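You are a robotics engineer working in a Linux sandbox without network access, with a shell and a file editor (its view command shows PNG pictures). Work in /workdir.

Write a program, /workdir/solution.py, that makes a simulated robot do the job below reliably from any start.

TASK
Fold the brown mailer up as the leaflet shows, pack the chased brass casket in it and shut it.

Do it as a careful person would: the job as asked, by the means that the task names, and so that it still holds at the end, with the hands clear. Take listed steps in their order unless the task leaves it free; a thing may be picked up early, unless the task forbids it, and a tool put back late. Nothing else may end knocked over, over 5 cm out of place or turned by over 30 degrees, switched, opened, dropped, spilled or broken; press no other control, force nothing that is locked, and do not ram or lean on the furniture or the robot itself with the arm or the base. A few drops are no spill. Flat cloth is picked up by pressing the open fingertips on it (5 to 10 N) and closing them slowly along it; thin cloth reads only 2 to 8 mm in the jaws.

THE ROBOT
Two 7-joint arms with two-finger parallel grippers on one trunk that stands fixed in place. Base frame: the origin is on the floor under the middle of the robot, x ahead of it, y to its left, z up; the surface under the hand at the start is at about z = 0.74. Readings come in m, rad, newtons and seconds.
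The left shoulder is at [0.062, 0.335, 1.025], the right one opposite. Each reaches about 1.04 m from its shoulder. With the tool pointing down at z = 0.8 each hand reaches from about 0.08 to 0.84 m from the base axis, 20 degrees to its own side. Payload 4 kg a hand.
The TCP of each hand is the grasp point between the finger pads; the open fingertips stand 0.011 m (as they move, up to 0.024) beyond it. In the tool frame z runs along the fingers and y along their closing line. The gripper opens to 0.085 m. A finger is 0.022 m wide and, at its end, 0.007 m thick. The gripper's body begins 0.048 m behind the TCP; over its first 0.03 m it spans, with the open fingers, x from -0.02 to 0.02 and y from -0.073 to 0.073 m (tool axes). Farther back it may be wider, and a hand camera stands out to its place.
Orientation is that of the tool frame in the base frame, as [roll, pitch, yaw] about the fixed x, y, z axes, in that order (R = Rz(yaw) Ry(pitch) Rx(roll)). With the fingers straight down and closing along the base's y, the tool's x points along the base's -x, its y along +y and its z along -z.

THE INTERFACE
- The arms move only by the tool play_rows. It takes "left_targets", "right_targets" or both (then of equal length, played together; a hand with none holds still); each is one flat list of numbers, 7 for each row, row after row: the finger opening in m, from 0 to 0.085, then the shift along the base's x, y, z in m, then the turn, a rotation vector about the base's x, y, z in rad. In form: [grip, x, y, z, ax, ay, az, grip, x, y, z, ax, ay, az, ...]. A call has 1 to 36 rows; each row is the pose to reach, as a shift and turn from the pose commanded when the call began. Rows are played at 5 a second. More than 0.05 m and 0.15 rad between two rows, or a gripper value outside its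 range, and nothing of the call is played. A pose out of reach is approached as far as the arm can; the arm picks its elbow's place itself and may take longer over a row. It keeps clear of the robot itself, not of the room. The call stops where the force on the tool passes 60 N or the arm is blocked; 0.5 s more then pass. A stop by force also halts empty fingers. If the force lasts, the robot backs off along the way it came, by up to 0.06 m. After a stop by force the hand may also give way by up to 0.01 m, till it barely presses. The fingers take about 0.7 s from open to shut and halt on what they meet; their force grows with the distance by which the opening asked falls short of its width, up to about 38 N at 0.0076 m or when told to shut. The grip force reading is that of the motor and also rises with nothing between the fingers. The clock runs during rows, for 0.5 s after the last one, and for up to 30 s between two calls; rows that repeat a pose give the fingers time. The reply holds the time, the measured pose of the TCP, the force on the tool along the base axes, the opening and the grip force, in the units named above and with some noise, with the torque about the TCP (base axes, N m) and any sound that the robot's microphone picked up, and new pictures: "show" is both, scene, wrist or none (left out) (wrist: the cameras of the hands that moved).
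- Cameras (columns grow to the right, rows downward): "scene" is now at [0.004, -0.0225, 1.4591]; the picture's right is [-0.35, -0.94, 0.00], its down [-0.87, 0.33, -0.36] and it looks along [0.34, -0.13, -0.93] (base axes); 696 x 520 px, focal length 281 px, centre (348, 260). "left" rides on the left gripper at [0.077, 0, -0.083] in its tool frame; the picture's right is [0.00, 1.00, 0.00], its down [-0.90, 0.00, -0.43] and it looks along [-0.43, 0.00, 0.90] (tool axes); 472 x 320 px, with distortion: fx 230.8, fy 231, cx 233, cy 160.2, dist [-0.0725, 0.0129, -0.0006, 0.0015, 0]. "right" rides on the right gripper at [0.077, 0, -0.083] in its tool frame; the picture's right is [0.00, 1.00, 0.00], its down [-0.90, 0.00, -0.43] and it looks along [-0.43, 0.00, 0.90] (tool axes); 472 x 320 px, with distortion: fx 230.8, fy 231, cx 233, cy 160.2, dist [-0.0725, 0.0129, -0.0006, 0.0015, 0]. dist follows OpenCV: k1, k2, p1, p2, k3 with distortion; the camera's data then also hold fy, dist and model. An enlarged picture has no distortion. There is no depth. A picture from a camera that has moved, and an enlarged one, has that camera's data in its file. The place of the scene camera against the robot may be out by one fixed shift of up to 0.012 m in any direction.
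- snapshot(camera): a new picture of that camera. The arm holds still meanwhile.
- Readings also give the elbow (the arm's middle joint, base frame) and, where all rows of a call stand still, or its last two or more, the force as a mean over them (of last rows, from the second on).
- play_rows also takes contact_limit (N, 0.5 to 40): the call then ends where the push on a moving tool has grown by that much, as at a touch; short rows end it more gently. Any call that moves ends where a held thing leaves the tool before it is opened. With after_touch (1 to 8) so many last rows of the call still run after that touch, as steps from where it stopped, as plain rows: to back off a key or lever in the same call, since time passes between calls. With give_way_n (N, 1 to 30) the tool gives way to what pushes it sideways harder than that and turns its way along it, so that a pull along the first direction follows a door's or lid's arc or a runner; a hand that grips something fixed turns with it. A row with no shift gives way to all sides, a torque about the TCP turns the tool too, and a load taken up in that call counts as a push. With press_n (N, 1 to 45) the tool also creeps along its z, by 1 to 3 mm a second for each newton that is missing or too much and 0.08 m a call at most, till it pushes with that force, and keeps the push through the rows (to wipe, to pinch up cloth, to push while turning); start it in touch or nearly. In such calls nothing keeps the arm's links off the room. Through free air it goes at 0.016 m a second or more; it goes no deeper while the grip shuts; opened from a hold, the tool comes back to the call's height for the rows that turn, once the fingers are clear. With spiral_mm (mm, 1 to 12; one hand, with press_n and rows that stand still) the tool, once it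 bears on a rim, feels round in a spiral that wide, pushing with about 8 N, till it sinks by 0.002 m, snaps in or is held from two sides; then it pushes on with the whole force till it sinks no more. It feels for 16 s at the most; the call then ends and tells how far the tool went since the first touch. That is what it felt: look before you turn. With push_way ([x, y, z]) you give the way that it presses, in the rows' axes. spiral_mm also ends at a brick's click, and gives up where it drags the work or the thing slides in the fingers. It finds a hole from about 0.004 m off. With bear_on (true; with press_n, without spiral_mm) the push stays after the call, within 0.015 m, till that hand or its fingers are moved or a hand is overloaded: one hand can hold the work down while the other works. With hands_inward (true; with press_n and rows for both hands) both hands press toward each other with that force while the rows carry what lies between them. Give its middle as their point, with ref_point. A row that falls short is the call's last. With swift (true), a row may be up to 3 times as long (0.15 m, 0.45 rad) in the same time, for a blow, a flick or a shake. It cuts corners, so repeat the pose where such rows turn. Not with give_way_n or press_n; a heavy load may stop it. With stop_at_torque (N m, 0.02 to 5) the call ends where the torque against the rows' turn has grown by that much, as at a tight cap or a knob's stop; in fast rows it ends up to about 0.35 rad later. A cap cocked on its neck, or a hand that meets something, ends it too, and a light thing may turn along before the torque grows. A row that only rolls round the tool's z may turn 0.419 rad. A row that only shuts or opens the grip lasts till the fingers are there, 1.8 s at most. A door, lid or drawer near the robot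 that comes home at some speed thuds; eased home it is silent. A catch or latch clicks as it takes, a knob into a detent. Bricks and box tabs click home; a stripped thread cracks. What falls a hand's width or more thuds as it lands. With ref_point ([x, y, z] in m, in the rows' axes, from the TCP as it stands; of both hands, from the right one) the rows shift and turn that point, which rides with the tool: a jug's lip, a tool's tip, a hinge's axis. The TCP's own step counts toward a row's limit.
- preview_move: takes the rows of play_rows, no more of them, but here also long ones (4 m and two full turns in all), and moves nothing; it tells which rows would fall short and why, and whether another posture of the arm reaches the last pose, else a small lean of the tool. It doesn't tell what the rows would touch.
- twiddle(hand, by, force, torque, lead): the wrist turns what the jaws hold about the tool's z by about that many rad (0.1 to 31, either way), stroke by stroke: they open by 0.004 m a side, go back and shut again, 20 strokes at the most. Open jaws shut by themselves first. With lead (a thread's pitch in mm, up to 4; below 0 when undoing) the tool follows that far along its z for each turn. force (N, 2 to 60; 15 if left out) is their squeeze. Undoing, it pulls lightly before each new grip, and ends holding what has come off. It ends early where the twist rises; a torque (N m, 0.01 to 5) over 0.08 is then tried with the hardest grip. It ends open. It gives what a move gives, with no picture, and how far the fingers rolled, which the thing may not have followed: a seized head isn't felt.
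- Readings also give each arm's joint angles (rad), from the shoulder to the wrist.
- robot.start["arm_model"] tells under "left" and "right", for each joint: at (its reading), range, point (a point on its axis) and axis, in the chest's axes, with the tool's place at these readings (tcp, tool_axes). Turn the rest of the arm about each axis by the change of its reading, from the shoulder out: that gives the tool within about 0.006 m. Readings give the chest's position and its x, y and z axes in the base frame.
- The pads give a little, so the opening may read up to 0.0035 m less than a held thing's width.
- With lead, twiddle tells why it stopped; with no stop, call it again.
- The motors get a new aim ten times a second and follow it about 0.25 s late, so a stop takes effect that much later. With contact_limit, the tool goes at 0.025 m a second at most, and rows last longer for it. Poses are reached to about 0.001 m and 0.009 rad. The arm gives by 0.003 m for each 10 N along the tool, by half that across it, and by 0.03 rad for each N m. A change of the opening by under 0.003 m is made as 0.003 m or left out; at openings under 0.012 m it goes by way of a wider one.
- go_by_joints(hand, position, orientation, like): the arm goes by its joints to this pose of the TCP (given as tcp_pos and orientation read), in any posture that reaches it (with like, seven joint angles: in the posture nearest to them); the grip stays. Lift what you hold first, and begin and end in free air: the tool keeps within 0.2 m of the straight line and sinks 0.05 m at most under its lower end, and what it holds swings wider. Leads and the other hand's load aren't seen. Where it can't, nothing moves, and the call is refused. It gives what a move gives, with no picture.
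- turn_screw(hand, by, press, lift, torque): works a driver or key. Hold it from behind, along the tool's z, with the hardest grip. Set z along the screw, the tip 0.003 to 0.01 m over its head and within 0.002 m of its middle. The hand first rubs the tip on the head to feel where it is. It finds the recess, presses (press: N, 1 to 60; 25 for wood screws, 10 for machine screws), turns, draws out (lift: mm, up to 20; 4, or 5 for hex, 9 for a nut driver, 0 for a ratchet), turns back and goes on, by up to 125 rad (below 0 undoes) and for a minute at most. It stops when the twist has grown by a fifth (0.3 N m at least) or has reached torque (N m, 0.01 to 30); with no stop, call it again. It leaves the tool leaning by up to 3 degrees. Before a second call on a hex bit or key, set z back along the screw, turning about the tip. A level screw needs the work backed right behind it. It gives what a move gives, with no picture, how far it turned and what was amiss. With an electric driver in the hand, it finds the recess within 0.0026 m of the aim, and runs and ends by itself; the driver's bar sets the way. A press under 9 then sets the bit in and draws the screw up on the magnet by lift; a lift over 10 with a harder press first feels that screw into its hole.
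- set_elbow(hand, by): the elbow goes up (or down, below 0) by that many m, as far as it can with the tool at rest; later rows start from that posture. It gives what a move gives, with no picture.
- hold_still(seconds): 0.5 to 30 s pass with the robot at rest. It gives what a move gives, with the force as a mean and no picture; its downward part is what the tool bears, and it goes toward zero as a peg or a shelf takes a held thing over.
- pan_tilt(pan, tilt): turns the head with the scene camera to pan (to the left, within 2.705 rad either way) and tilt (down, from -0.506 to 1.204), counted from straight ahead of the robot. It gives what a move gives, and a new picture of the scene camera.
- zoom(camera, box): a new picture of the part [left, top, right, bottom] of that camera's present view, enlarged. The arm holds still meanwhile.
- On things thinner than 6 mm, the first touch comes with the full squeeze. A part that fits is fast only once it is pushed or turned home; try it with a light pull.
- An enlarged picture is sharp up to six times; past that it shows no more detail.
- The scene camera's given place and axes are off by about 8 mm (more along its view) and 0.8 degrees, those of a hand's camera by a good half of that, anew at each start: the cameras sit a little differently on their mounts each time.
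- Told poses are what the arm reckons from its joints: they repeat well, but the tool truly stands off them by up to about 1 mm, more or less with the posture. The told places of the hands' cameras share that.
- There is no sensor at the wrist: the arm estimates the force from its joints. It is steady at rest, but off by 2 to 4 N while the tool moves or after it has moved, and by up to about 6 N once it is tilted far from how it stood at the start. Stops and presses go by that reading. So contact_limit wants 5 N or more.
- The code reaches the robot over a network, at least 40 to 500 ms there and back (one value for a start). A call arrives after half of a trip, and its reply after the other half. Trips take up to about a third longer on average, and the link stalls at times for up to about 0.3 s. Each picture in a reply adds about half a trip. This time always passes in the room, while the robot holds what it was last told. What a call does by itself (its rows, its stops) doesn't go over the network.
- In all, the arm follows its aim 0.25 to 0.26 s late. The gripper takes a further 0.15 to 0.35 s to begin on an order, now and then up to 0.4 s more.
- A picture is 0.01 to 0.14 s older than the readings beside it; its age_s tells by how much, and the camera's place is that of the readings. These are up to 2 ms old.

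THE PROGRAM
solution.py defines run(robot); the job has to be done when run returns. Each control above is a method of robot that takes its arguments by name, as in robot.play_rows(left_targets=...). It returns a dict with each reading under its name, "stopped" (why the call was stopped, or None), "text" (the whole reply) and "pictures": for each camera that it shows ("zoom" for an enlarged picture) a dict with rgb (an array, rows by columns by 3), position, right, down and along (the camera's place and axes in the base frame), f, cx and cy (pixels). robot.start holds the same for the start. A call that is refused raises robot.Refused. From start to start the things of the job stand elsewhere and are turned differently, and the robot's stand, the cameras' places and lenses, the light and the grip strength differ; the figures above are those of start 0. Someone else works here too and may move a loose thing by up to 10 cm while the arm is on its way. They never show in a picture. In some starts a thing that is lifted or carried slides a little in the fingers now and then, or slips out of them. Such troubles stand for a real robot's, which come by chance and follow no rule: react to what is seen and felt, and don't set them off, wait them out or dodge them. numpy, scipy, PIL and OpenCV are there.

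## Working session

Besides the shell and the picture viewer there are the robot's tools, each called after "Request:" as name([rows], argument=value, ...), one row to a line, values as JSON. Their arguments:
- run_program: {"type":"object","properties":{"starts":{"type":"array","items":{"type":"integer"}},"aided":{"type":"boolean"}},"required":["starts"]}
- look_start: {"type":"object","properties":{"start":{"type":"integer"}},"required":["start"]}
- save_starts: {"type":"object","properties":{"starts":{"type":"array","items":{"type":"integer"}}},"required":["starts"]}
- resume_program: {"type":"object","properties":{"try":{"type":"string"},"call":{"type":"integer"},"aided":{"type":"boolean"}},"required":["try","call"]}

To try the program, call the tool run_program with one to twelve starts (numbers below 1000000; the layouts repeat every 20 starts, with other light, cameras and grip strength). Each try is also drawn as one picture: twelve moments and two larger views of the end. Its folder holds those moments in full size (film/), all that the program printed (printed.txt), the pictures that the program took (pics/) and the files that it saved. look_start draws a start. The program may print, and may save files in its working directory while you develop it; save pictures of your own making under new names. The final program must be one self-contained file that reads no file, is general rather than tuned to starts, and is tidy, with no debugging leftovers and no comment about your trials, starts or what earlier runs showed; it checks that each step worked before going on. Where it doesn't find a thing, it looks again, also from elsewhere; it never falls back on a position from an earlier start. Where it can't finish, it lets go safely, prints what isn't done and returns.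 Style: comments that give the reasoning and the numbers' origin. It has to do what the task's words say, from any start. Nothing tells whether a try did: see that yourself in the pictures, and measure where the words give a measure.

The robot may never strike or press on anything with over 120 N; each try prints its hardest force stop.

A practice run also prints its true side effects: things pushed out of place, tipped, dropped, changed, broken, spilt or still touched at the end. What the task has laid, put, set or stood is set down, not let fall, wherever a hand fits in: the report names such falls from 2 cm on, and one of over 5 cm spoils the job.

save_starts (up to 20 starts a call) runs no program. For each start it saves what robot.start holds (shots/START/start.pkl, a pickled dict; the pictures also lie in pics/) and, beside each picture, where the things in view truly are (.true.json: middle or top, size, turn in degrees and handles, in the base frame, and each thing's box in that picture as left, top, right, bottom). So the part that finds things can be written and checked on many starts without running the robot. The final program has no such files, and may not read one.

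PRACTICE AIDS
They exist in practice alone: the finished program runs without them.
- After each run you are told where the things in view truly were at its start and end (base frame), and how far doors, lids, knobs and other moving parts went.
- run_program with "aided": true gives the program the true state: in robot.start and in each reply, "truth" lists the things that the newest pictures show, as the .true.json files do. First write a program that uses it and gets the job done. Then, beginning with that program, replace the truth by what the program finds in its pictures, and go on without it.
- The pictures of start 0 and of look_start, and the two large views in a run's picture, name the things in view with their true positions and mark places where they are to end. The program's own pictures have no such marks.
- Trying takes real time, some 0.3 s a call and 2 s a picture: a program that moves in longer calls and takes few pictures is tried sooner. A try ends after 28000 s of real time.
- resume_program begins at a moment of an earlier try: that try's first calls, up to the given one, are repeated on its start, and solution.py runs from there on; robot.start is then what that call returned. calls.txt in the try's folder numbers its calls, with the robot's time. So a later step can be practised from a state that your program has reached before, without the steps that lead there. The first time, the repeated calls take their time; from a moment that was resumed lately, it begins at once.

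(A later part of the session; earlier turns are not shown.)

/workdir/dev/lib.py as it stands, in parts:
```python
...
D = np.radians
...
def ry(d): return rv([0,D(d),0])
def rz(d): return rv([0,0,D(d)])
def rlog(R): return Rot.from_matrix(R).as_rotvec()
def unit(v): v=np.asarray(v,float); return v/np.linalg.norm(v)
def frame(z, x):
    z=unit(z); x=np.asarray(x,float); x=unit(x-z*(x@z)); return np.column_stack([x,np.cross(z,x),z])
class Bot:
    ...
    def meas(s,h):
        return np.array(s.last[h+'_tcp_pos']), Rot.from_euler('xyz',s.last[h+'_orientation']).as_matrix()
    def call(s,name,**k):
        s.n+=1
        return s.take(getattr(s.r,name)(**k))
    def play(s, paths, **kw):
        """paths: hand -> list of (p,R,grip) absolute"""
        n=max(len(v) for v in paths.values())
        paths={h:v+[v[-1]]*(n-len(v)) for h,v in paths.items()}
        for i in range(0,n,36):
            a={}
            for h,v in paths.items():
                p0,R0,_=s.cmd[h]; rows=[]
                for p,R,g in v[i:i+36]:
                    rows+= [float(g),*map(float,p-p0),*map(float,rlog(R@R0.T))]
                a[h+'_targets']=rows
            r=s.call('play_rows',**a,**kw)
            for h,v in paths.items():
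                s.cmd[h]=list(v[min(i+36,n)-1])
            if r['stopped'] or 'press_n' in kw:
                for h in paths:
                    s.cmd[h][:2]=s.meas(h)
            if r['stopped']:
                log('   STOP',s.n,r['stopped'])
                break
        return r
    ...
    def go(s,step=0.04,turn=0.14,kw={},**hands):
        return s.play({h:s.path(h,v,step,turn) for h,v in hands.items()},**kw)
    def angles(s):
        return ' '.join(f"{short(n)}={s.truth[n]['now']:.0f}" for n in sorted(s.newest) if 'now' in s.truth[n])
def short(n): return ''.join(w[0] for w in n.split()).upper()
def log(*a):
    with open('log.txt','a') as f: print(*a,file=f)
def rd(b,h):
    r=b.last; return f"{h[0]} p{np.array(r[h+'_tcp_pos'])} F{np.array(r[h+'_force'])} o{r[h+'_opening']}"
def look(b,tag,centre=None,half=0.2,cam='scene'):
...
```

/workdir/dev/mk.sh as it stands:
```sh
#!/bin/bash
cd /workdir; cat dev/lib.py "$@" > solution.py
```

View /workdir/runs/004_start18/film.png

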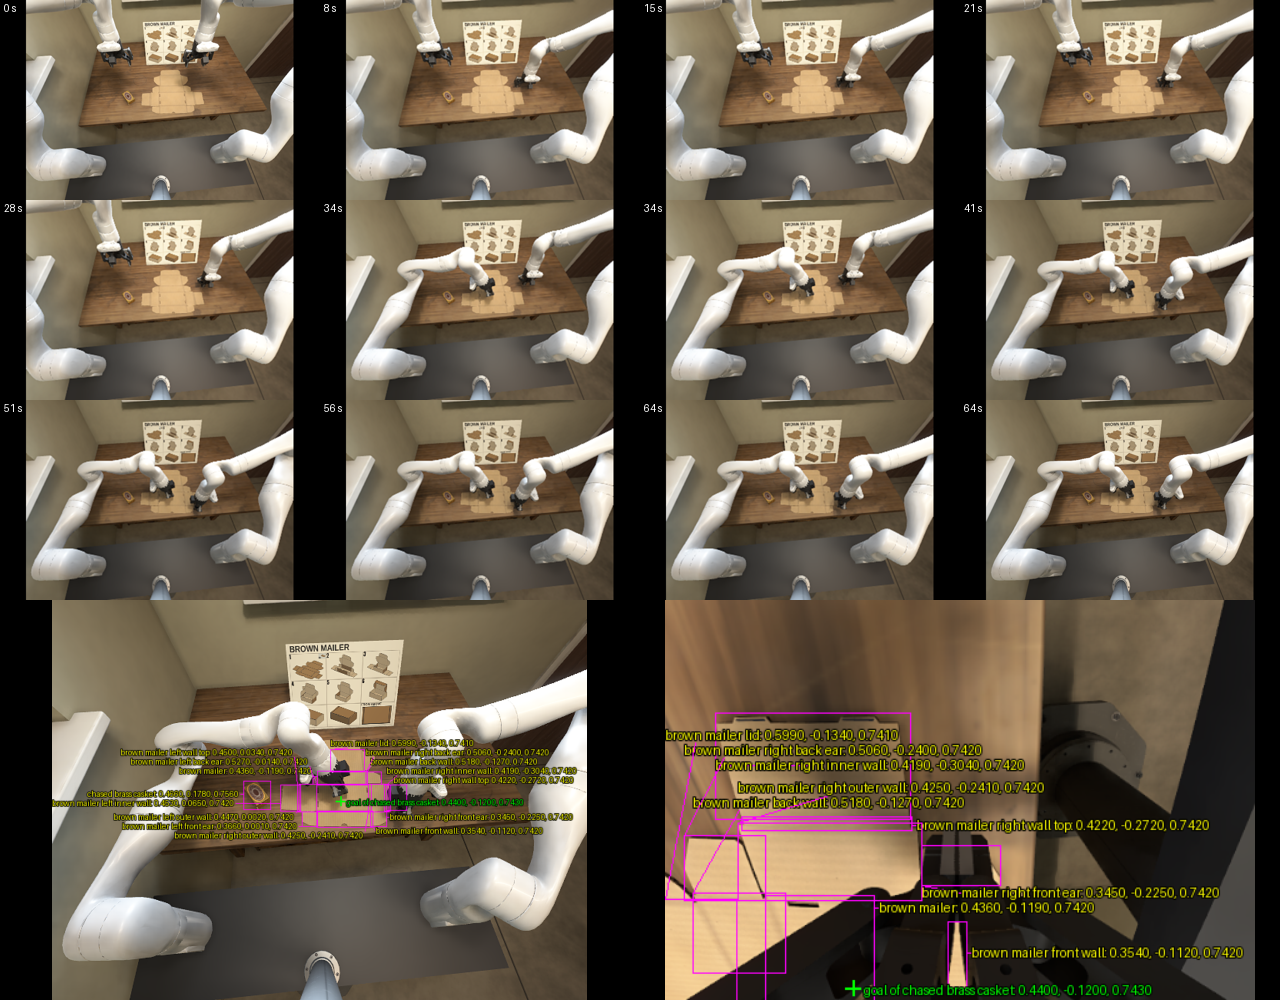

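```bash
cd /workdir && python3 - <<'EOF'
s=open('dev/lib.py').read()
s=s.replace("""            if r['stopped'] or 'press_n' in kw:
""","""            for h in paths:
                e=np.linalg.norm(s.meas(h)[0]-s.cmd[h][0]); ea=np.linalg.norm(rlog(s.meas(h)[1]@s.cmd[h][1].T))
                if not r['stopped'] and (e>0.006 or ea>0.05): log('   OFF',s.n,h,round(e,4),round(ea,3),extra(r))
            if r['stopped'] or 'press_n' in kw:
""")
s+='''
def extra(r):
    return ' | '.join(l for l in r['text'].split('\\n') if not l.startswith(('time_s','left_','right_','chest','head pan')))
'''
s=s.replace("log('   STOP',s.n,r['stopped'])","log('   STOP',s.n,r['stopped'][:70])")
open('dev/lib.py','w').write(s)
EOF
cat > dev/e3.py <<'EOF'
def run(robot):
    b=Bot(robot)
    c=np.array([0.434,-0.125,0.74]); B=rz(-94)
    W=lambda u,v,w: c+B@np.array([u,v,w])/1000
    def P(u,v,w,R,g=0.0,tip=0.0244): 
        R=B@R; return (W(u,v,w)-R@[0,0,tip],R,g)
    RL=ry(-25)@frame([0,0,-1],[-1,0,0])
    r=b.go(left=[P(0,0,60,RL)]); log(r['text'])
    r=b.go(left=[P(0,0,12,RL)]); log(r['text'])
EOF
dev/mk.sh dev/e3.py
```

```text
(no output)
```

Request:
resume_program(try="004_start18", call=16, aided=true)

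```text
start 18: the program ran to its end; ended at 35 s after 2 calls; force stops 0; side effects: none; picture: runs/005_start18/film.png
truly, at the start (base frame, m): brown mailer middle [0.434, -0.125, 0.741], turned -94.0 degrees; chased brass casket middle [0.466, 0.178, 0.756], turned 32.0 degrees; brown mailer inside top [0.438, -0.126, 0.743], turned -94.0 degrees; brown mailer right back ear middle [0.507, -0.244, 0.741], turned to 0.0 degrees (shut 90.0, open 0.0); brown mailer right outer wall middle [0.426, -0.247, 0.741], turned to -0.0 degrees (shut 90.0, open 0.0); brown mailer right wall top middle [0.424, -0.279, 0.741], turned to 0.0 degrees (shut 90.0, open 0.0); brown mailer right inner wall middle [0.422, -0.31, 0.741], turned to 0.0 degrees (shut 90.0, open 0.0); brown mailer right lid wing middle [0.591, -0.239, 0.741], turned to 0.0 degrees (shut 90.0, open 0.0); brown mailer back wall middle [0.517, -0.131, 0.741], turned to -0.0 degrees (shut 90.0, open 0.0); brown mailer right front ear middle [0.346, -0.233, 0.741], turned to -0.0 degrees (shut 90.0, open 0.0); brown mailer left inner wall middle [0.447, 0.059, 0.741], turned to 0.0 degrees (shut 90.0, open 0.0); brown mailer lid middle [0.597, -0.137, 0.741], turned to -0.0 degrees (shut 90.0, open 0.0); brown mailer left wall top middle [0.445, 0.028, 0.741], turned to 0.0 degrees (shut 90.0, open 0.0); brown mailer front wall middle [0.352, -0.12, 0.741], turned to 0.0 degrees (shut 90.0, open 0.0); brown mailer left back ear middle [0.523, -0.018, 0.741], turned to 0.0 degrees (shut 90.0, open 0.0); brown mailer left outer wall middle [0.443, -0.004, 0.741], turned to -0.0 degrees (shut 90.0, open 0.0)
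truly, at the end (base frame, m): brown mailer middle [0.434, -0.125, 0.741], turned -94.0 degrees; chased brass casket middle [0.466, 0.178, 0.756], turned 32.0 degrees; brown mailer inside top [0.438, -0.126, 0.743], turned -94.0 degrees; brown mailer front wall middle [0.352, -0.12, 0.741], turned to 0.0 degrees (shut 90.0, open 0.0); brown mailer back wall middle [0.517, -0.131, 0.741], turned to -0.0 degrees (shut 90.0, open 0.0); brown mailer right inner wall middle [0.422, -0.31, 0.741], turned to 0.0 degrees (shut 90.0, open 0.0); brown mailer right back ear middle [0.507, -0.244, 0.741], turned to 0.0 degrees (shut 90.0, open 0.0); brown mailer right wall top middle [0.424, -0.279, 0.741], turned to 0.0 degrees (shut 90.0, open 0.0); brown mailer left outer wall middle [0.443, -0.004, 0.741], turned to -0.0 degrees (shut 90.0, open 0.0); brown mailer right lid wing middle [0.591, -0.239, 0.741], turned to 0.0 degrees (shut 90.0, open 0.0); brown mailer left front ear middle [0.361, -0.006, 0.741], turned to -0.0 degrees (shut 90.0, open 0.0); brown mailer left back ear middle [0.523, -0.018, 0.741], turned to 0.0 degrees (shut 90.0, open 0.0); brown mailer right outer wall middle [0.426, -0.247, 0.741], turned to -0.0 degrees (shut 90.0, open 0.0); brown mailer left wall top middle [0.445, 0.028, 0.741], turned to 0.0 degrees (shut 90.0, open 0.0); brown mailer right front ear middle [0.346, -0.233, 0.741], turned to -0.0 degrees (shut 90.0, open 0.0); brown mailer lid middle [0.597, -0.137, 0.741], turned to -0.0 degrees (shut 90.0, open 0.0)
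truly, parts that move: brown mailer right back ear turns from 90 (shut) to 0 (open) degrees: 0 at the start, 0 to 0 on the way, 0 at the end; brown mailer right outer wall turns from 90 (shut) to 0 (open) degrees: -0 at the start, -0 to -0 on the way, -0 at the end; brown mailer right wall top turns from 90 (shut) to 0 (open) degrees: 0 at the start, 0 to 0 on the way, 0 at the end; brown mailer right inner wall turns from 90 (shut) to 0 (open) degrees: 0 at the start, 0 to 0 on the way, 0 at the end; brown mailer right lid wing turns from 90 (shut) to 0 (open) degrees: 0 at the start, 0 to 0 on the way, 0 at the end; brown mailer back wall turns from 90 (shut) to 0 (open) degrees: -0 at the start, -0 to -0 on the way, -0 at the end; brown mailer right front ear turns from 90 (shut) to 0 (open) degrees: -0 at the start, -0 to -0 on the way, -0 at the end; brown mailer left inner wall turns from 90 (shut) to 0 (open) degrees: 0 at the start, 0 to 0 on the way, 0 at the end
```

```bash
cd /workdir; grep -v '^right\|chest' runs/005*/log.txt
```

```text
time_s: 34.0
left_tcp_pos: [0.4338, -0.1125, 0.8214]
left_orientation: [3.134, 0.436, 1.52]
left_force: [0.2, 1.0, 0.7]
left_moment: [-0.24, -0.15, 0.03]
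left_opening: 0.0
left_grasp_force: 28.7
left_joint angles: [0.084, 1.67, -1.913, 1.656, 1.689, 1.485, 3.058]
left_elbow: [0.4789, 0.3091, 0.989]
left joints allow a turn about the tool's z of: [0.0, -6.283]
head pan, tilt: [-0.084, 1.038]
   OFF 2 left 0.0475 0.024 left hand out of reach, approached as far as the arm can: row 1 (row 1: joint 7 at its end (1 is at the shoulder); short by 0.024 m and 0.017 rad) | left joints allow a turn about the tool's z of: [0.0, -6.283]
time_s: 34.8
left_tcp_pos: [0.4338, -0.1126, 0.8216]
left_orientation: [3.136, 0.436, 1.522]
left_force: [0.2, 1.0, 0.7]
left_moment: [-0.24, -0.16, 0.04]
left_opening: 0.0
left_grasp_force: 28.9
left_joint angles: [0.084, 1.67, -1.913, 1.656, 1.689, 1.485, 3.058]
left_elbow: [0.4789, 0.3091, 0.989]
left hand out of reach, approached as far as the arm can: row 1 (row 1: joint 7 at its end (1 is at the shoulder); short by 0.024 m and 0.017 rad)
left joints allow a turn about the tool's z of: [0.0, -6.283]
head pan, tilt: [-0.084, 1.038]
```

```bash
cd /workdir && cat >> dev/lib.py <<'EOF'
TIP=0.0244
class Box:
    def __init__(s,c,yaw): s.c=np.array([c[0],c[1],0.74]); s.B=rz(yaw)
    def W(s,u,v,w): return s.c+s.B@np.array([u,v,w])/1000
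    def P(s,u,v,w,R,g=0.0,tip=None):
        if tip is None: tip=tiplen(g)
        R=s.B@R; return (s.W(u,v,w)-R@[0,0,tip],R,g)
    def uvw(s,pose): return s.B.T@(pose[0]+pose[1]@[0,0,tiplen(pose[2])]-s.c)*1000
def tiplen(g): return float(np.interp(g,[0,0.02,0.035,0.05,0.07,0.085],[0.0244,0.0244,0.0232,0.0213,0.0168,0.0113]))
V=frame([0,0,-1],[0,-1,0])
def boxof(b):
    m=b.truth['brown mailer']; return Box(m['centre'],m['yaw'])
EOF
cat > dev/e2.py <<'EOF'
def run(robot):
    b=Bot(robot); X=boxof(b); P=X.P; B=X.B
    RL=ry(-20)@V
    b.go(left=[P(-20,0,60,RL),P(-20,0,12,RL)],right=[P(165,-80,80,V),P(165,-80,6,V)])
    r=b.go(left=[P(-20,0,-5,RL)],step=0.002,kw=dict(contact_limit=6)); log(rd(b,'left'))
    p,R,g=b.cmd['left']
    b.go(left=[(p-[0,0,0.004],R,g)]); log(rd(b,'left'))
    r=b.go(right=[P(165,-80,-5,V)],step=0.001,kw=dict(contact_limit=6)); log(rd(b,'right'))
    p,R,g=b.cmd['right']; p=p+[0,0,0.0005]
    b.go(right=[(p,R,g)]); log(rd(b,'right'))
    r=b.go(right=[(p+B@[-0.022,0,0],R,g)],step=0.001,kw=dict(contact_limit=6)); log(rd(b,'right'))
    look(b,'touch')
    p0,R,g=b.cmd['right']; log('uv',X.uvw(b.cmd['right']))
    p0=p0+B@[-0.001,0,0]
    b.go(right=[(p0,R,g)]); log(rd(b,'right'))
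    L=0.05
    prev=0
    for a in (5,10,20,30,45):
        pts=[(p0+B@[-L*(1-np.cos(D(t))),0,L*np.sin(D(t))],R,g) for t in np.linspace(prev,a,6)[1:]]
        b.play({'right':pts}); prev=a
        log(rd(b,'right'),rd(b,'left')); look(b,f'arc {a}')
    p,R,g=b.cmd['right']
    b.go(right=[(p+B@[0.03,0,0],R,g)]); look(b,'released')
    b.call('hold_still',seconds=3); look(b,'later')
EOF
dev/mk.sh dev/e2.py; cat > dev/show.sh <<'EOF'
#!/bin/bash
# show.sh glob cols scale [first last]
cd /workdir; d=$(ls -d runs/* | sort -V | tail -1); echo $d; cat $d/log.txt; [ -n "$1" ] && python3 dev/tools.py last "$@"; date
EOF
chmod +x dev/show.sh
```

```text
(no output)
```

Request:
run_program(starts=[18], aided=true)

```text
start 18: the program ran to its end; ended at 29 s after 22 calls; force stops 0; side effects: mailer is still touched; picture: runs/006_start18/film.png
truly, at the start (base frame, m): brown mailer middle [0.434, -0.125, 0.741], turned -94.0 degrees; chased brass casket middle [0.466, 0.178, 0.756], turned 32.0 degrees; brown mailer inside top [0.438, -0.126, 0.743], turned -94.0 degrees; brown mailer right back ear middle [0.507, -0.244, 0.741], turned to 0.0 degrees (shut 90.0, open 0.0); brown mailer right outer wall middle [0.426, -0.247, 0.741], turned to -0.0 degrees (shut 90.0, open 0.0); brown mailer right wall top middle [0.424, -0.279, 0.741], turned to 0.0 degrees (shut 90.0, open 0.0); brown mailer right inner wall middle [0.422, -0.31, 0.741], turned to 0.0 degrees (shut 90.0, open 0.0); brown mailer right lid wing middle [0.591, -0.239, 0.741], turned to 0.0 degrees (shut 90.0, open 0.0); brown mailer back wall middle [0.517, -0.131, 0.741], turned to -0.0 degrees (shut 90.0, open 0.0); brown mailer right front ear middle [0.346, -0.233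, 0.741], turned to -0.0 degrees (shut 90.0, open 0.0); brown mailer left inner wall middle [0.447, 0.059, 0.741], turned to 0.0 degrees (shut 90.0, open 0.0); brown mailer lid middle [0.597, -0.137, 0.741], turned to -0.0 degrees (shut 90.0, open 0.0); brown mailer left wall top middle [0.445, 0.028, 0.741], turned to 0.0 degrees (shut 90.0, open 0.0); brown mailer front wall middle [0.352, -0.12, 0.741], turned to 0.0 degrees (shut 90.0, open 0.0); brown mailer left back ear middle [0.523, -0.018, 0.741], turned to 0.0 degrees (shut 90.0, open 0.0); brown mailer left outer wall middle [0.443, -0.004, 0.741], turned to -0.0 degrees (shut 90.0, open 0.0)
truly, at the end (base frame, m): brown mailer middle [0.434, -0.125, 0.741], turned -94.0 degrees; chased brass casket middle [0.466, 0.178, 0.756], turned 32.0 degrees; brown mailer inside top [0.438, -0.126, 0.743], turned -94.0 degrees; brown mailer right front ear middle [0.346, -0.233, 0.742], turned to -0.0 degrees (shut 90.0, open 0.0); brown mailer front wall middle [0.352, -0.12, 0.742], turned to 0.0 degrees (shut 90.0, open 0.0); brown mailer back wall middle [0.517, -0.131, 0.741], turned to -0.0 degrees (shut 90.0, open 0.0); brown mailer left outer wall middle [0.443, -0.004, 0.742], turned to 0.0 degrees (shut 90.0, open 0.0); brown mailer right wall top middle [0.424, -0.279, 0.741], turned to 0.0 degrees (shut 90.0, open 0.0); brown mailer right inner wall middle [0.422, -0.31, 0.741], turned to 0.0 degrees (shut 90.0, open 0.0); brown mailer right outer wall middle [0.426, -0.247, 0.741], turned to -0.0 degrees (shut 90.0, open 0.0); brown mailer left front ear middle [0.361, -0.006, 0.742], turned to -0.0 degrees (shut 90.0, open 0.0); brown mailer left back ear middle [0.523, -0.018, 0.742], turned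 to 0.0 degrees (shut 90.0, open 0.0); brown mailer left wall top middle [0.445, 0.028, 0.742], turned to -0.0 degrees (shut 90.0, open 0.0); brown mailer left inner wall middle [0.447, 0.059, 0.741], turned to 0.0 degrees (shut 90.0, open 0.0); brown mailer right back ear middle [0.507, -0.244, 0.742], turned to 0.0 degrees (shut 90.0, open 0.0); brown mailer lid middle [0.597, -0.137, 0.741], turned to 0.0 degrees (shut 90.0, open 0.0)
truly, parts that move: brown mailer right back ear turns from 90 (shut) to 0 (open) degrees: 0 at the start, 0 to 0 on the way, 0 at the end; brown mailer right outer wall turns from 90 (shut) to 0 (open) degrees: -0 at the start, -0 to -0 on the way, -0 at the end; brown mailer right wall top turns from 90 (shut) to 0 (open) degrees: 0 at the start, 0 to 0 on the way, 0 at the end; brown mailer right inner wall turns from 90 (shut) to 0 (open) degrees: 0 at the start, 0 to 0 on the way, 0 at the end; brown mailer right lid wing turns from 90 (shut) to 0 (open) degrees: 0 at the start, 0 to 0 on the way, 0 at the end; brown mailer back wall turns from 90 (shut) to 0 (open) degrees: -0 at the start, -0 to -0 on the way, -0 at the end; brown mailer right front ear turns from 90 (shut) to 0 (open) degrees: -0 at the start, -0 to -0 on the way, -0 at the end; brown mailer left inner wall turns from 90 (shut) to 0 (open) degrees: 0 at the start, 0 to 0 on the way, 0 at the end
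```

```bash
cd /workdir; dev/show.sh '*zoom' 3 0.8
```

```text
runs/006_start18
   STOP 2 stopped in row 8 (left hand): the force on the tool changed by as much
l p[ 0.4358 -0.097   0.7661] F[-0.3  0.4  2.4] o0.0
l p[ 0.4359 -0.097   0.7655] F[-1.9  2.3  7.4] o0.0
   STOP 4 stopped in row 10 (right hand): the force on the tool changed by as mu
r p[ 0.3426 -0.2842  0.7642] F[ 0.9  0.2 -0.8] o0.0
r p[ 0.3426 -0.2842  0.7642] F[ 1.   0.2 -0.9] o0.0
   STOP 6 stopped in row 22 (right hand): the force on the tool changed by as mu
r p[ 0.3435 -0.2633  0.7661] F[0.7 0.5 0.8] o0.0
7 touch BW=-0 FW=0 LBE=0 LFE=0 LIW=-0 LOW=0 LWT=-0 L=0 RBE=0 RFE=-0 RIW=-0 ROW=0 RWT=-0 [0.434, -0.125, 0.741] -94.0 0
uv [144.2371 -80.681    1.7001]
r p[ 0.3436 -0.2632  0.7656] F[-0.2 -1.4  3.2] o0.0
r p[ 0.3443 -0.2625  0.7688] F[ 0.7 -0.6 -1.6] o0.0 l p[ 0.4356 -0.0971  0.7661] F[-0.2  0.9  0.7] o0.0
10 arc 5 BW=-0 FW=0 LBE=0 LFE=0 LIW=-0 LOW=0 LWT=-0 L=0 RBE=0 RFE=-0 RIW=-0 ROW=0 RWT=-0 [0.434, -0.125, 0.741] -94.0 0
r p[ 0.3439 -0.2623  0.7728] F[ 1.3 -0.4 -1.9] o0.0 l p[ 0.4356 -0.0971  0.7661] F[-0.2  0.8  0.7] o0.0
12 arc 10 BW=-0 FW=0 LBE=0 LFE=0 LIW=-0 LOW=0 LWT=-0 L=0 RBE=0 RFE=-0 RIW=0 ROW=-0 RWT=-0 [0.434, -0.125, 0.741] -94.0 0
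r p[ 0.345  -0.2596  0.7816] F[ 1.4  0.2 -1.6] o0.0 l p[ 0.4356 -0.0971  0.7661] F[-0.2  0.8  0.7] o0.0
14 arc 20 BW=-0 FW=0 LBE=0 LFE=0 LIW=-0 LOW=0 LWT=-0 L=0 RBE=0 RFE=-0 RIW=0 ROW=-0 RWT=-0 [0.434, -0.125, 0.741] -94.0 0
r p[ 0.3443 -0.2559  0.7896] F[ 1.1 -0.5 -1.3] o0.0 l p[ 0.4356 -0.0971  0.7661] F[-0.2  0.7  0.8] o0.0
16 arc 30 BW=-0 FW=0 LBE=0 LFE=0 LIW=-0 LOW=0 LWT=-0 L=0 RBE=0 RFE=-0 RIW=0 ROW=-0 RWT=0 [0.434, -0.125, 0.741] -94.0 0
r p[ 0.3459 -0.2479  0.8004] F[ 1.5  0.6 -0.4] o0.0 l p[ 0.4356 -0.0971  0.7661] F[-0.2  1.1  1. ] o0.0
18 arc 45 BW=-0 FW=0 LBE=0 LFE=0 LIW=-0 LOW=0 LWT=-0 L=0 RBE=0 RFE=-0 RIW=0 ROW=-0 RWT=0 [0.434, -0.125, 0.741] -94.0 0
20 released BW=-0 FW=0 LBE=0 LFE=0 LIW=-0 LOW=0 LWT=-0 L=0 RBE=0 RFE=-0 RIW=0 ROW=-0 RWT=0 [0.434, -0.125, 0.741] -94.0 0
22 later BW=-0 FW=0 LBE=0 LFE=-0 LIW=0 LOW=0 LWT=-0 L=0 RBE=0 RFE=-0 RIW=0 ROW=-0 RWT=0 [0.434, -0.125, 0.741] -94.0 0
/workdir/runs/006_start18 8
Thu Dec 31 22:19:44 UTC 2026
```

```bash
cd /workdir && cat >> dev/lib.py <<'EOF'
CAM=np.array([0.077,0,-0.083])
def campose(pos,target,g=0.085,up=(0,0,1)):
    """tool pose with the camera at pos looking at target, camera side up"""
    a=unit(np.array(target)-pos); Rc=frame(a,up); R=Rc@ry(25.5)
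    return (np.array(pos)-R@CAM,R,g)
def zoomat(b,h,pt,half):
    p,R=b.meas(h); Rc=R@ry(-25.5); d=Rc.T@(np.array(pt)-p-R@CAM)
    x=233+231*d[1]/d[2]; y=160-231*d[0]/d[2]; w=231*half/d[2]
    return b.call('zoom',camera=h,box=[int(max(0,x-w)),int(max(0,y-w*.68)),int(min(472,x+w)),int(min(320,y+w*.68))])
EOF
cat > dev/e4.py <<'EOF'
def run(robot):
    b=Bot(robot)
    T=np.array([0.5,-0.06,0.95])
    b.go(left=[campose(np.array([0.5,0.2,1.02]),[0.5,-0.06,1.02])])
    for g in (0.0,0.03,0.085):
      for R in (frame([0,0,-1],[0,1,0]),frame([0,0,-1],[-1,0,0])):
        b.go(right=[(T,R,g)]); b.go(right=[(T,R,g)])
        b.call('snapshot',camera='left')
        if g==0: zoomat(b,'left',T,0.05)
EOF
dev/mk.sh dev/e4.py
```

```text
(no output)
```

Request:
run_program(starts=[18])

```text
start 18: the program ran to its end; ended at 26 s after 21 calls; force stops 0; side effects: none; picture: runs/007_start18/film.png
truly, at the start (base frame, m): brown mailer middle [0.434, -0.125, 0.741], turned -94.0 degrees; chased brass casket middle [0.466, 0.178, 0.756], turned 32.0 degrees; brown mailer inside top [0.438, -0.126, 0.743], turned -94.0 degrees; brown mailer right back ear middle [0.507, -0.244, 0.741], turned to 0.0 degrees (shut 90.0, open 0.0); brown mailer right outer wall middle [0.426, -0.247, 0.741], turned to -0.0 degrees (shut 90.0, open 0.0); brown mailer right wall top middle [0.424, -0.279, 0.741], turned to 0.0 degrees (shut 90.0, open 0.0); brown mailer right inner wall middle [0.422, -0.31, 0.741], turned to 0.0 degrees (shut 90.0, open 0.0); brown mailer right lid wing middle [0.591, -0.239, 0.741], turned to 0.0 degrees (shut 90.0, open 0.0); brown mailer back wall middle [0.517, -0.131, 0.741], turned to -0.0 degrees (shut 90.0, open 0.0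); brown mailer right front ear middle [0.346, -0.233, 0.741], turned to -0.0 degrees (shut 90.0, open 0.0); brown mailer left inner wall middle [0.447, 0.059, 0.741], turned to 0.0 degrees (shut 90.0, open 0.0); brown mailer lid middle [0.597, -0.137, 0.741], turned to -0.0 degrees (shut 90.0, open 0.0); brown mailer left wall top middle [0.445, 0.028, 0.741], turned to 0.0 degrees (shut 90.0, open 0.0); brown mailer front wall middle [0.352, -0.12, 0.741], turned to 0.0 degrees (shut 90.0, open 0.0); brown mailer left back ear middle [0.523, -0.018, 0.741], turned to 0.0 degrees (shut 90.0, open 0.0); brown mailer left outer wall middle [0.443, -0.004, 0.741], turned to -0.0 degrees (shut 90.0, open 0.0)
truly, at the end (base frame, m): brown mailer middle [0.434, -0.125, 0.741], turned -94.0 degrees; chased brass casket middle [0.466, 0.178, 0.756], turned 32.0 degrees; brown mailer inside top [0.438, -0.126, 0.743], turned -94.0 degrees; brown mailer left back ear middle [0.523, -0.018, 0.741], turned to 0.0 degrees (shut 90.0, open 0.0); brown mailer back wall middle [0.517, -0.131, 0.741], turned to -0.0 degrees (shut 90.0, open 0.0); brown mailer left outer wall middle [0.443, -0.004, 0.741], turned to -0.0 degrees (shut 90.0, open 0.0); brown mailer left wall top middle [0.445, 0.028, 0.741], turned to 0.0 degrees (shut 90.0, open 0.0); brown mailer left lid wing middle [0.605, -0.034, 0.741], turned to 0.0 degrees (shut 90.0, open 0.0); brown mailer lid middle [0.597, -0.137, 0.741], turned to -0.0 degrees (shut 90.0, open 0.0); brown mailer left inner wall middle [0.447, 0.059, 0.741], turned to 0.0 degrees (shut 90.0, open 0.0); brown mailer left front ear middle [0.361, -0.006, 0.741], turned to -0.0 degrees (shut 90.0, open 0.0); brown mailer front wall middle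 [0.352, -0.12, 0.741], turned to 0.0 degrees (shut 90.0, open 0.0); brown mailer right back ear middle [0.507, -0.244, 0.741], turned to 0.0 degrees (shut 90.0, open 0.0); brown mailer tuck flap middle [0.674, -0.142, 0.741], turned to -0.0 degrees (shut 90.0, open 0.0); brown mailer right outer wall middle [0.426, -0.247, 0.741], turned to -0.0 degrees (shut 90.0, open 0.0); brown mailer right lid wing middle [0.591, -0.239, 0.741], turned to 0.0 degrees (shut 90.0, open 0.0)
truly, parts that move: brown mailer right back ear turns from 90 (shut) to 0 (open) degrees: 0 at the start, 0 to 0 on the way, 0 at the end; brown mailer right outer wall turns from 90 (shut) to 0 (open) degrees: -0 at the start, -0 to -0 on the way, -0 at the end; brown mailer right wall top turns from 90 (shut) to 0 (open) degrees: 0 at the start, 0 to 0 on the way, 0 at the end; brown mailer right inner wall turns from 90 (shut) to 0 (open) degrees: 0 at the start, 0 to 0 on the way, 0 at the end; brown mailer right lid wing turns from 90 (shut) to 0 (open) degrees: 0 at the start, 0 to 0 on the way, 0 at the end; brown mailer back wall turns from 90 (shut) to 0 (open) degrees: -0 at the start, -0 to -0 on the way, -0 at the end; brown mailer right front ear turns from 90 (shut) to 0 (open) degrees: -0 at the start, -0 to -0 on the way, -0 at the end; brown mailer left inner wall turns from 90 (shut) to 0 (open) degrees: 0 at the start, 0 to 0 on the way, 0 at the end
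```

```bash
cd /workdir; dev/show.sh '*' 3 1.3
```

```text
runs/007_start18
   STOP 1 stopped in row 6 (left hand): the arm was blocked (upper arm on someth
/workdir/runs/007_start18 8
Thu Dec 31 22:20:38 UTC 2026
```

View /workdir/pics/m.png

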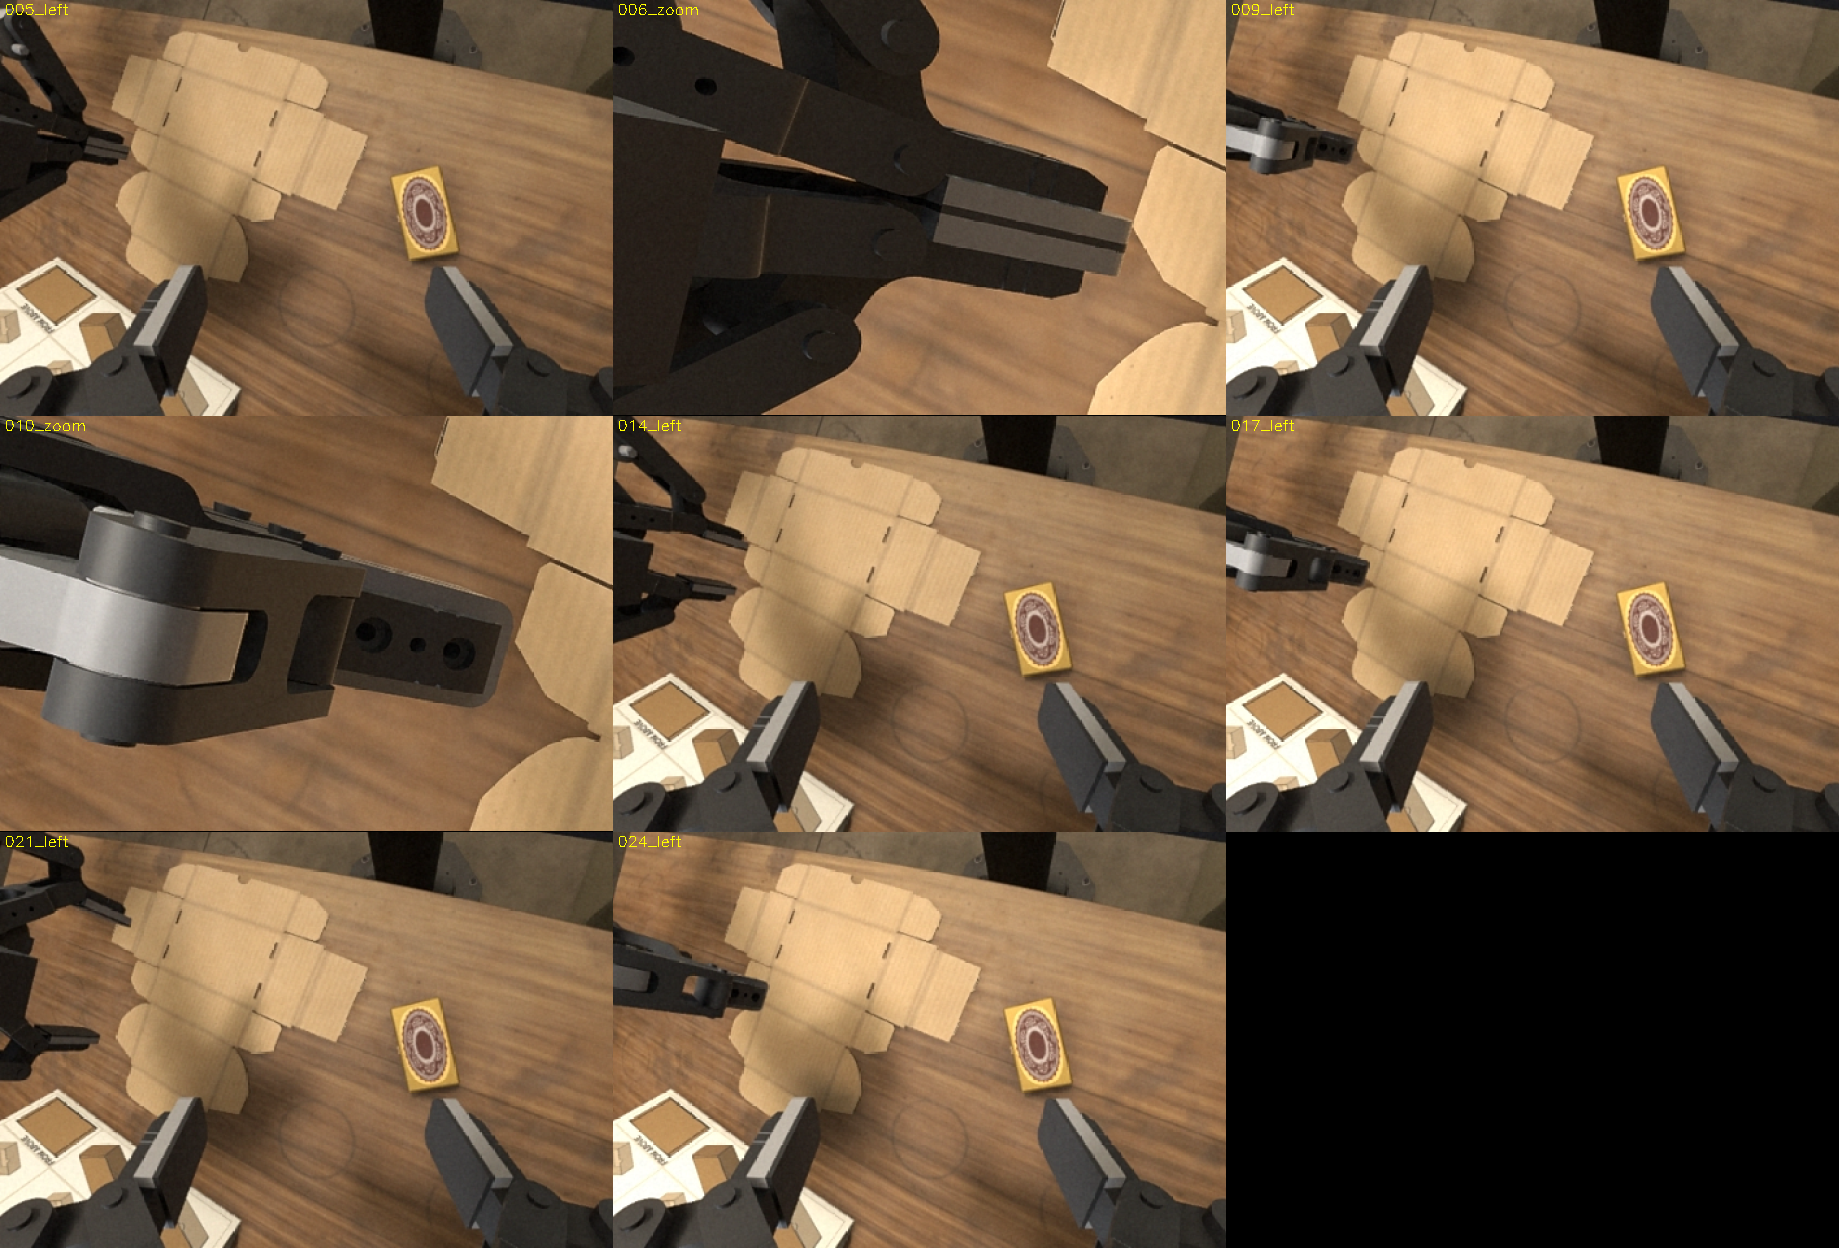

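```bash
cd /workdir && cat >> dev/lib.py <<'EOF'
def boxof(b):
    m=b.truth['brown mailer']
    ref={'back wall':(0,82.6),'front wall':(0,-82.6),'lid':(0,163.4),'tuck flap':(0,240.6),'right inner wall':(185,0),'left inner wall':(-185,0),'right wall top':(153.8,0),'left wall top':(-153.8,0),'right outer wall':(122,0),'left outer wall':(-122,0),
       'right back ear':(113.4,81.1),'left back ear':(-113.4,81.1),'right front ear':(113.4,-81.1),'left front ear':(-113.4,-81.1),'right lid wing':(102.8,164),'left lid wing':(-102.8,164)}
    piv={'back wall':(0,54),'front wall':(0,-54),'right outer wall':(93.1,0),'left outer wall':(-93.1,0)}
    flat=all(abs(t.get('now',0))<2 for t in b.truth.values())
    A=[(0,0)]; Q=[m['centre'][:2]]
    for n,t in b.truth.items():
        if n not in b.newest and not flat: continue
        if flat and n in ref: A.append(ref[n]); Q.append(t['centre'][:2])
        if n in piv: A.append(piv[n]); Q.append(t['pivot'][:2])
    if len(A)<4: return Box(m['centre'],m['yaw'])
    A=np.array(A)@[1,1j]/1000; Q=np.array(Q)@[1,1j]
    k=np.sum((Q-Q.mean())*np.conj(A-A.mean())); k/=abs(k); c=Q.mean()-k*A.mean()
    return Box([c.real,c.imag],np.degrees(np.angle(k)))
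def F(X,u,v,w,R,g,side):
    """pose with the inner tip edge of the finger on tool side*y at (u,v,w)"""
    R=X.B@R; return (X.W(u,v,w)-R@[0,side*g/2,tiplen(g)],R,g)
def fuvw(X,pose,side): return X.B.T@(pose[0]+pose[1]@[0,side*pose[2]/2,tiplen(pose[2])]-X.c)*1000
def hold(b,X,h,u,v,R,N=15,g=0.0):
    b.go(**{h:[X.P(u,v,50,R,g),X.P(u,v,12,R,g)]})
    b.go(**{h:[X.P(u,v,-3,R,g)]},step=0.003,kw=dict(contact_limit=6))
    r=b.play({h:[tuple(b.cmd[h])]*4},press_n=N,bear_on=True,push_way=[0,0,-1]); log('hold',rd(b,h),extra(r))
EOF
cat > dev/e2.py <<'EOF'
def run(robot):
    b=Bot(robot); X=boxof(b); P=X.P; B=X.B
    hold(b,X,'left',-30,0,ry(-20)@V)
    # V: tool y = z cross x = (0,0,-1)x(0,-1,0) = (-1,0,0); outer finger on the right is -y
    R=ry(15)@V; g=0.085
    b.go(right=[F(X,150,-80,60,R,g,-1),F(X,150,-80,8,R,g,-1)])
    r=b.go(right=[F(X,150,-80,-5,R,g,-1)],step=0.001,kw=dict(contact_limit=6)); log(rd(b,'right'),fuvw(X,b.cmd['right'],-1))
    p,R,g=b.cmd['right']
    for k in range(1,9):
        r=b.go(right=[(p+B@[-0.005-0.001*k,0,0],R,g)]); log(rd(b,'right'),fuvw(X,(*b.meas('right'),g),-1),rd(b,'left'))
        if (B.T@r['right_force'])[0]>7: break
    look(b,'touch')
    p0,R,g=b.cmd['right']
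    L=0.05
    prev=0
    for a in (5,10,20,30,45):
        pts=[(p0+B@[-L*(1-np.cos(D(t))),0,L*np.sin(D(t))],R,g) for t in np.linspace(prev,a,6)[1:]]
        b.play({'right':pts}); prev=a
        log(rd(b,'right'),rd(b,'left')); look(b,f'arc {a}')
    p,R,g=b.cmd['right']
    b.go(right=[(p+B@[0.02,0,0.02],R,g)]); look(b,'released')
    b.call('hold_still',seconds=3); look(b,'later')
EOF
python3 - <<'EOF'
s=open('/workdir/dev/lib.py').read()
s=s.replace("""for n in sorted(s.newest) if 'now' in s.truth[n])""","""for n in sorted(s.newest) if abs(s.truth[n].get('now',0))>=1)""")
open('/workdir/dev/lib.py','w').write(s)
EOF
dev/mk.sh dev/e2.py
```

```text
(no output)
```

Request:
run_program(starts=[18], aided=true)

```text
start 18: the program ran to its end; ended at 31 s after 28 calls; force stops 0; side effects: mailer is still touched; picture: runs/008_start18/film.png
truly, at the start (base frame, m): brown mailer middle [0.434, -0.125, 0.741], turned -94.0 degrees; chased brass casket middle [0.466, 0.178, 0.756], turned 32.0 degrees; brown mailer inside top [0.438, -0.126, 0.743], turned -94.0 degrees; brown mailer right back ear middle [0.507, -0.244, 0.741], turned to 0.0 degrees (shut 90.0, open 0.0); brown mailer right outer wall middle [0.426, -0.247, 0.741], turned to -0.0 degrees (shut 90.0, open 0.0); brown mailer right wall top middle [0.424, -0.279, 0.741], turned to 0.0 degrees (shut 90.0, open 0.0); brown mailer right inner wall middle [0.422, -0.31, 0.741], turned to 0.0 degrees (shut 90.0, open 0.0); brown mailer right lid wing middle [0.591, -0.239, 0.741], turned to 0.0 degrees (shut 90.0, open 0.0); brown mailer back wall middle [0.517, -0.131, 0.741], turned to -0.0 degrees (shut 90.0, open 0.0); brown mailer right front ear middle [0.346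, -0.233, 0.741], turned to -0.0 degrees (shut 90.0, open 0.0); brown mailer left inner wall middle [0.447, 0.059, 0.741], turned to 0.0 degrees (shut 90.0, open 0.0); brown mailer lid middle [0.597, -0.137, 0.741], turned to -0.0 degrees (shut 90.0, open 0.0); brown mailer left wall top middle [0.445, 0.028, 0.741], turned to 0.0 degrees (shut 90.0, open 0.0); brown mailer front wall middle [0.352, -0.12, 0.741], turned to 0.0 degrees (shut 90.0, open 0.0); brown mailer left back ear middle [0.523, -0.018, 0.741], turned to 0.0 degrees (shut 90.0, open 0.0); brown mailer left outer wall middle [0.443, -0.004, 0.741], turned to -0.0 degrees (shut 90.0, open 0.0)
truly, at the end (base frame, m): brown mailer middle [0.434, -0.126, 0.741], turned -94.0 degrees; chased brass casket middle [0.466, 0.178, 0.756], turned 32.0 degrees; brown mailer inside top [0.438, -0.126, 0.743], turned -94.0 degrees; brown mailer right front ear middle [0.346, -0.232, 0.749], turned to 17.3 degrees (shut 90.0, open 0.0); brown mailer left outer wall middle [0.443, -0.004, 0.742], turned to 0.0 degrees (shut 90.0, open 0.0); brown mailer back wall middle [0.517, -0.131, 0.741], turned to 0.0 degrees (shut 90.0, open 0.0); brown mailer front wall middle [0.352, -0.12, 0.741], turned to 0.0 degrees (shut 90.0, open 0.0); brown mailer right outer wall middle [0.426, -0.247, 0.741], turned to 0.0 degrees (shut 90.0, open 0.0); brown mailer left back ear middle [0.523, -0.018, 0.741], turned to 0.0 degrees (shut 90.0, open 0.0); brown mailer left front ear middle [0.361, -0.007, 0.742], turned to 0.0 degrees (shut 90.0, open 0.0); brown mailer left wall top middle [0.445, 0.028, 0.742], turned to -0.0 degrees (shut 90.0, open 0.0); brown mailer right wall top middle [0.424, -0.279, 0.741], turned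 to -0.0 degrees (shut 90.0, open 0.0); brown mailer right inner wall middle [0.422, -0.31, 0.741], turned to -0.0 degrees (shut 90.0, open 0.0); brown mailer left inner wall middle [0.447, 0.059, 0.742], turned to -0.0 degrees (shut 90.0, open 0.0); brown mailer lid middle [0.598, -0.137, 0.741], turned to -0.0 degrees (shut 90.0, open 0.0); brown mailer right back ear middle [0.508, -0.244, 0.742], turned to 0.0 degrees (shut 90.0, open 0.0)
truly, parts that move: brown mailer right back ear turns from 90 (shut) to 0 (open) degrees: 0 at the start, 0 to 0 on the way, 0 at the end; brown mailer right outer wall turns from 90 (shut) to 0 (open) degrees: -0 at the start, -0 to -0 on the way, 0 at the end; brown mailer right wall top turns from 90 (shut) to 0 (open) degrees: 0 at the start, 0 to 0 on the way, -0 at the end; brown mailer right inner wall turns from 90 (shut) to 0 (open) degrees: 0 at the start, 0 to 0 on the way, -0 at the end; brown mailer right lid wing turns from 90 (shut) to 0 (open) degrees: 0 at the start, 0 to 0 on the way, 0 at the end; brown mailer back wall turns from 90 (shut) to 0 (open) degrees: -0 at the start, -0 to -0 on the way, 0 at the end; brown mailer right front ear turns from 90 (shut) to 0 (open) degrees: -0 at the start, -0 to 44.2 on the way, 17.3 at the end; brown mailer left inner wall turns from 90 (shut) to 0 (open) degrees: 0 at the start, 0 to 0 on the way, -0 at the end
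```

```bash
cd /workdir; dev/show.sh '*zoom' 3 0.7
```

```text
runs/008_start18
   STOP 2 stopped in row 6 (left hand): the force on the tool changed by as much
hold l p[ 0.437  -0.0876  0.7653] F[-4.4  6.8 16.2] o0.0 left joints allow a turn about the tool's z of: [1.396, -6.283]
   STOP 5 stopped in row 13 (right hand): the force on the tool changed by as mu
r p[ 0.3462 -0.2318  0.762 ] F[0.8 0.3 2.8] o0.0857 [150.4191 -80.5604   0.2841]
r p[ 0.3465 -0.2266  0.7627] F[ 0.4 -1.3  2.3] o0.0852 [145.2542 -80.6338   1.0606] l p[ 0.437  -0.0877  0.7653] F[-3.9  6.2 14.8] o0.0
r p[ 0.347  -0.2257  0.7627] F[-0.6 -1.6  3.6] o0.0852 [144.3221 -80.1966   1.0606] l p[ 0.437  -0.0877  0.7653] F[-3.8  6.2 14.6] o0.0
r p[ 0.3469 -0.2244  0.7625] F[ 0.1 -1.4  4. ] o0.0852 [143.032  -80.3854   0.8606] l p[ 0.437  -0.0877  0.7653] F[-3.8  6.2 14.6] o0.0
r p[ 0.3473 -0.2233  0.7625] F[-0.7 -1.3  4.1] o0.0852 [141.9071 -80.0616   0.8606] l p[ 0.437  -0.0877  0.7653] F[-3.8  6.2 14.6] o0.0
r p[ 0.347  -0.2219  0.7626] F[ 0.2 -1.   4.3] o0.0852 [140.4876 -80.4402   0.8841] l p[ 0.437  -0.0877  0.7653] F[-3.8  6.1 14.6] o0.0
r p[ 0.3471 -0.2217  0.7626] F[-0.8 -1.2  4.1] o0.0852 [140.3245 -80.3541   0.9606] l p[ 0.437  -0.0878  0.7653] F[-3.8  6.1 14.7] o0.0
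r p[ 0.3473 -0.2201  0.7625] F[-0.9 -1.8  4.6] o0.0852 [138.6712 -80.2641   0.7841] l p[ 0.4371 -0.0878  0.7653] F[-3.7  6.  14.6] o0.0
r p[ 0.3474 -0.2199  0.7624] F[-0.8 -3.7  4. ] o0.0852 [138.5515 -80.2379   0.8372] l p[ 0.4371 -0.0878  0.7653] F[-3.8  6.1 14.7] o0.0
14 touch  [0.434, -0.125, 0.741] -94.0 0
r p[ 0.3474 -0.2194  0.7655] F[-0.9 -4.3  0.4] o0.0852 l p[ 0.4371 -0.0878  0.7653] F[-3.7  6.1 14.6] o0.0
16 arc 5 RFE=3 [0.434, -0.125, 0.741] -94.0 0
r p[ 0.3473 -0.2188  0.7702] F[-0.5 -3.5  0.1] o0.0852 l p[ 0.4371 -0.0878  0.7653] F[-3.8  6.2 14.8] o0.0
18 arc 10 RFE=9 [0.434, -0.125, 0.741] -94.0 0
r p[ 0.3478 -0.217   0.7776] F[-1.8 -3.4  0.3] o0.0852 l p[ 0.4371 -0.0878  0.7653] F[-3.7  6.  14.6] o0.0
20 arc 20 RFE=18 [0.434, -0.125, 0.741] -94.0 0
r p[ 0.3479 -0.213   0.7866] F[-1.7 -2.5  1.1] o0.0852 l p[ 0.4371 -0.0878  0.7653] F[-3.7  6.1 14.7] o0.0
22 arc 30 RFE=29 [0.434, -0.125, 0.741] -94.0 0
r p[ 0.3484 -0.2052  0.7974] F[-0.7 -3.1  1.6] o0.0852 l p[ 0.4372 -0.0878  0.7653] F[-3.6  6.  14.5] o0.0
24 arc 45 RFE=44 [0.434, -0.125, 0.741] -94.0 0
26 released RFE=17 [0.434, -0.126, 0.741] -94.0 0
28 later RFE=17 [0.434, -0.126, 0.741] -94.0 0
/workdir/runs/008_start18 8
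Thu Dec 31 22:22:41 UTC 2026
```

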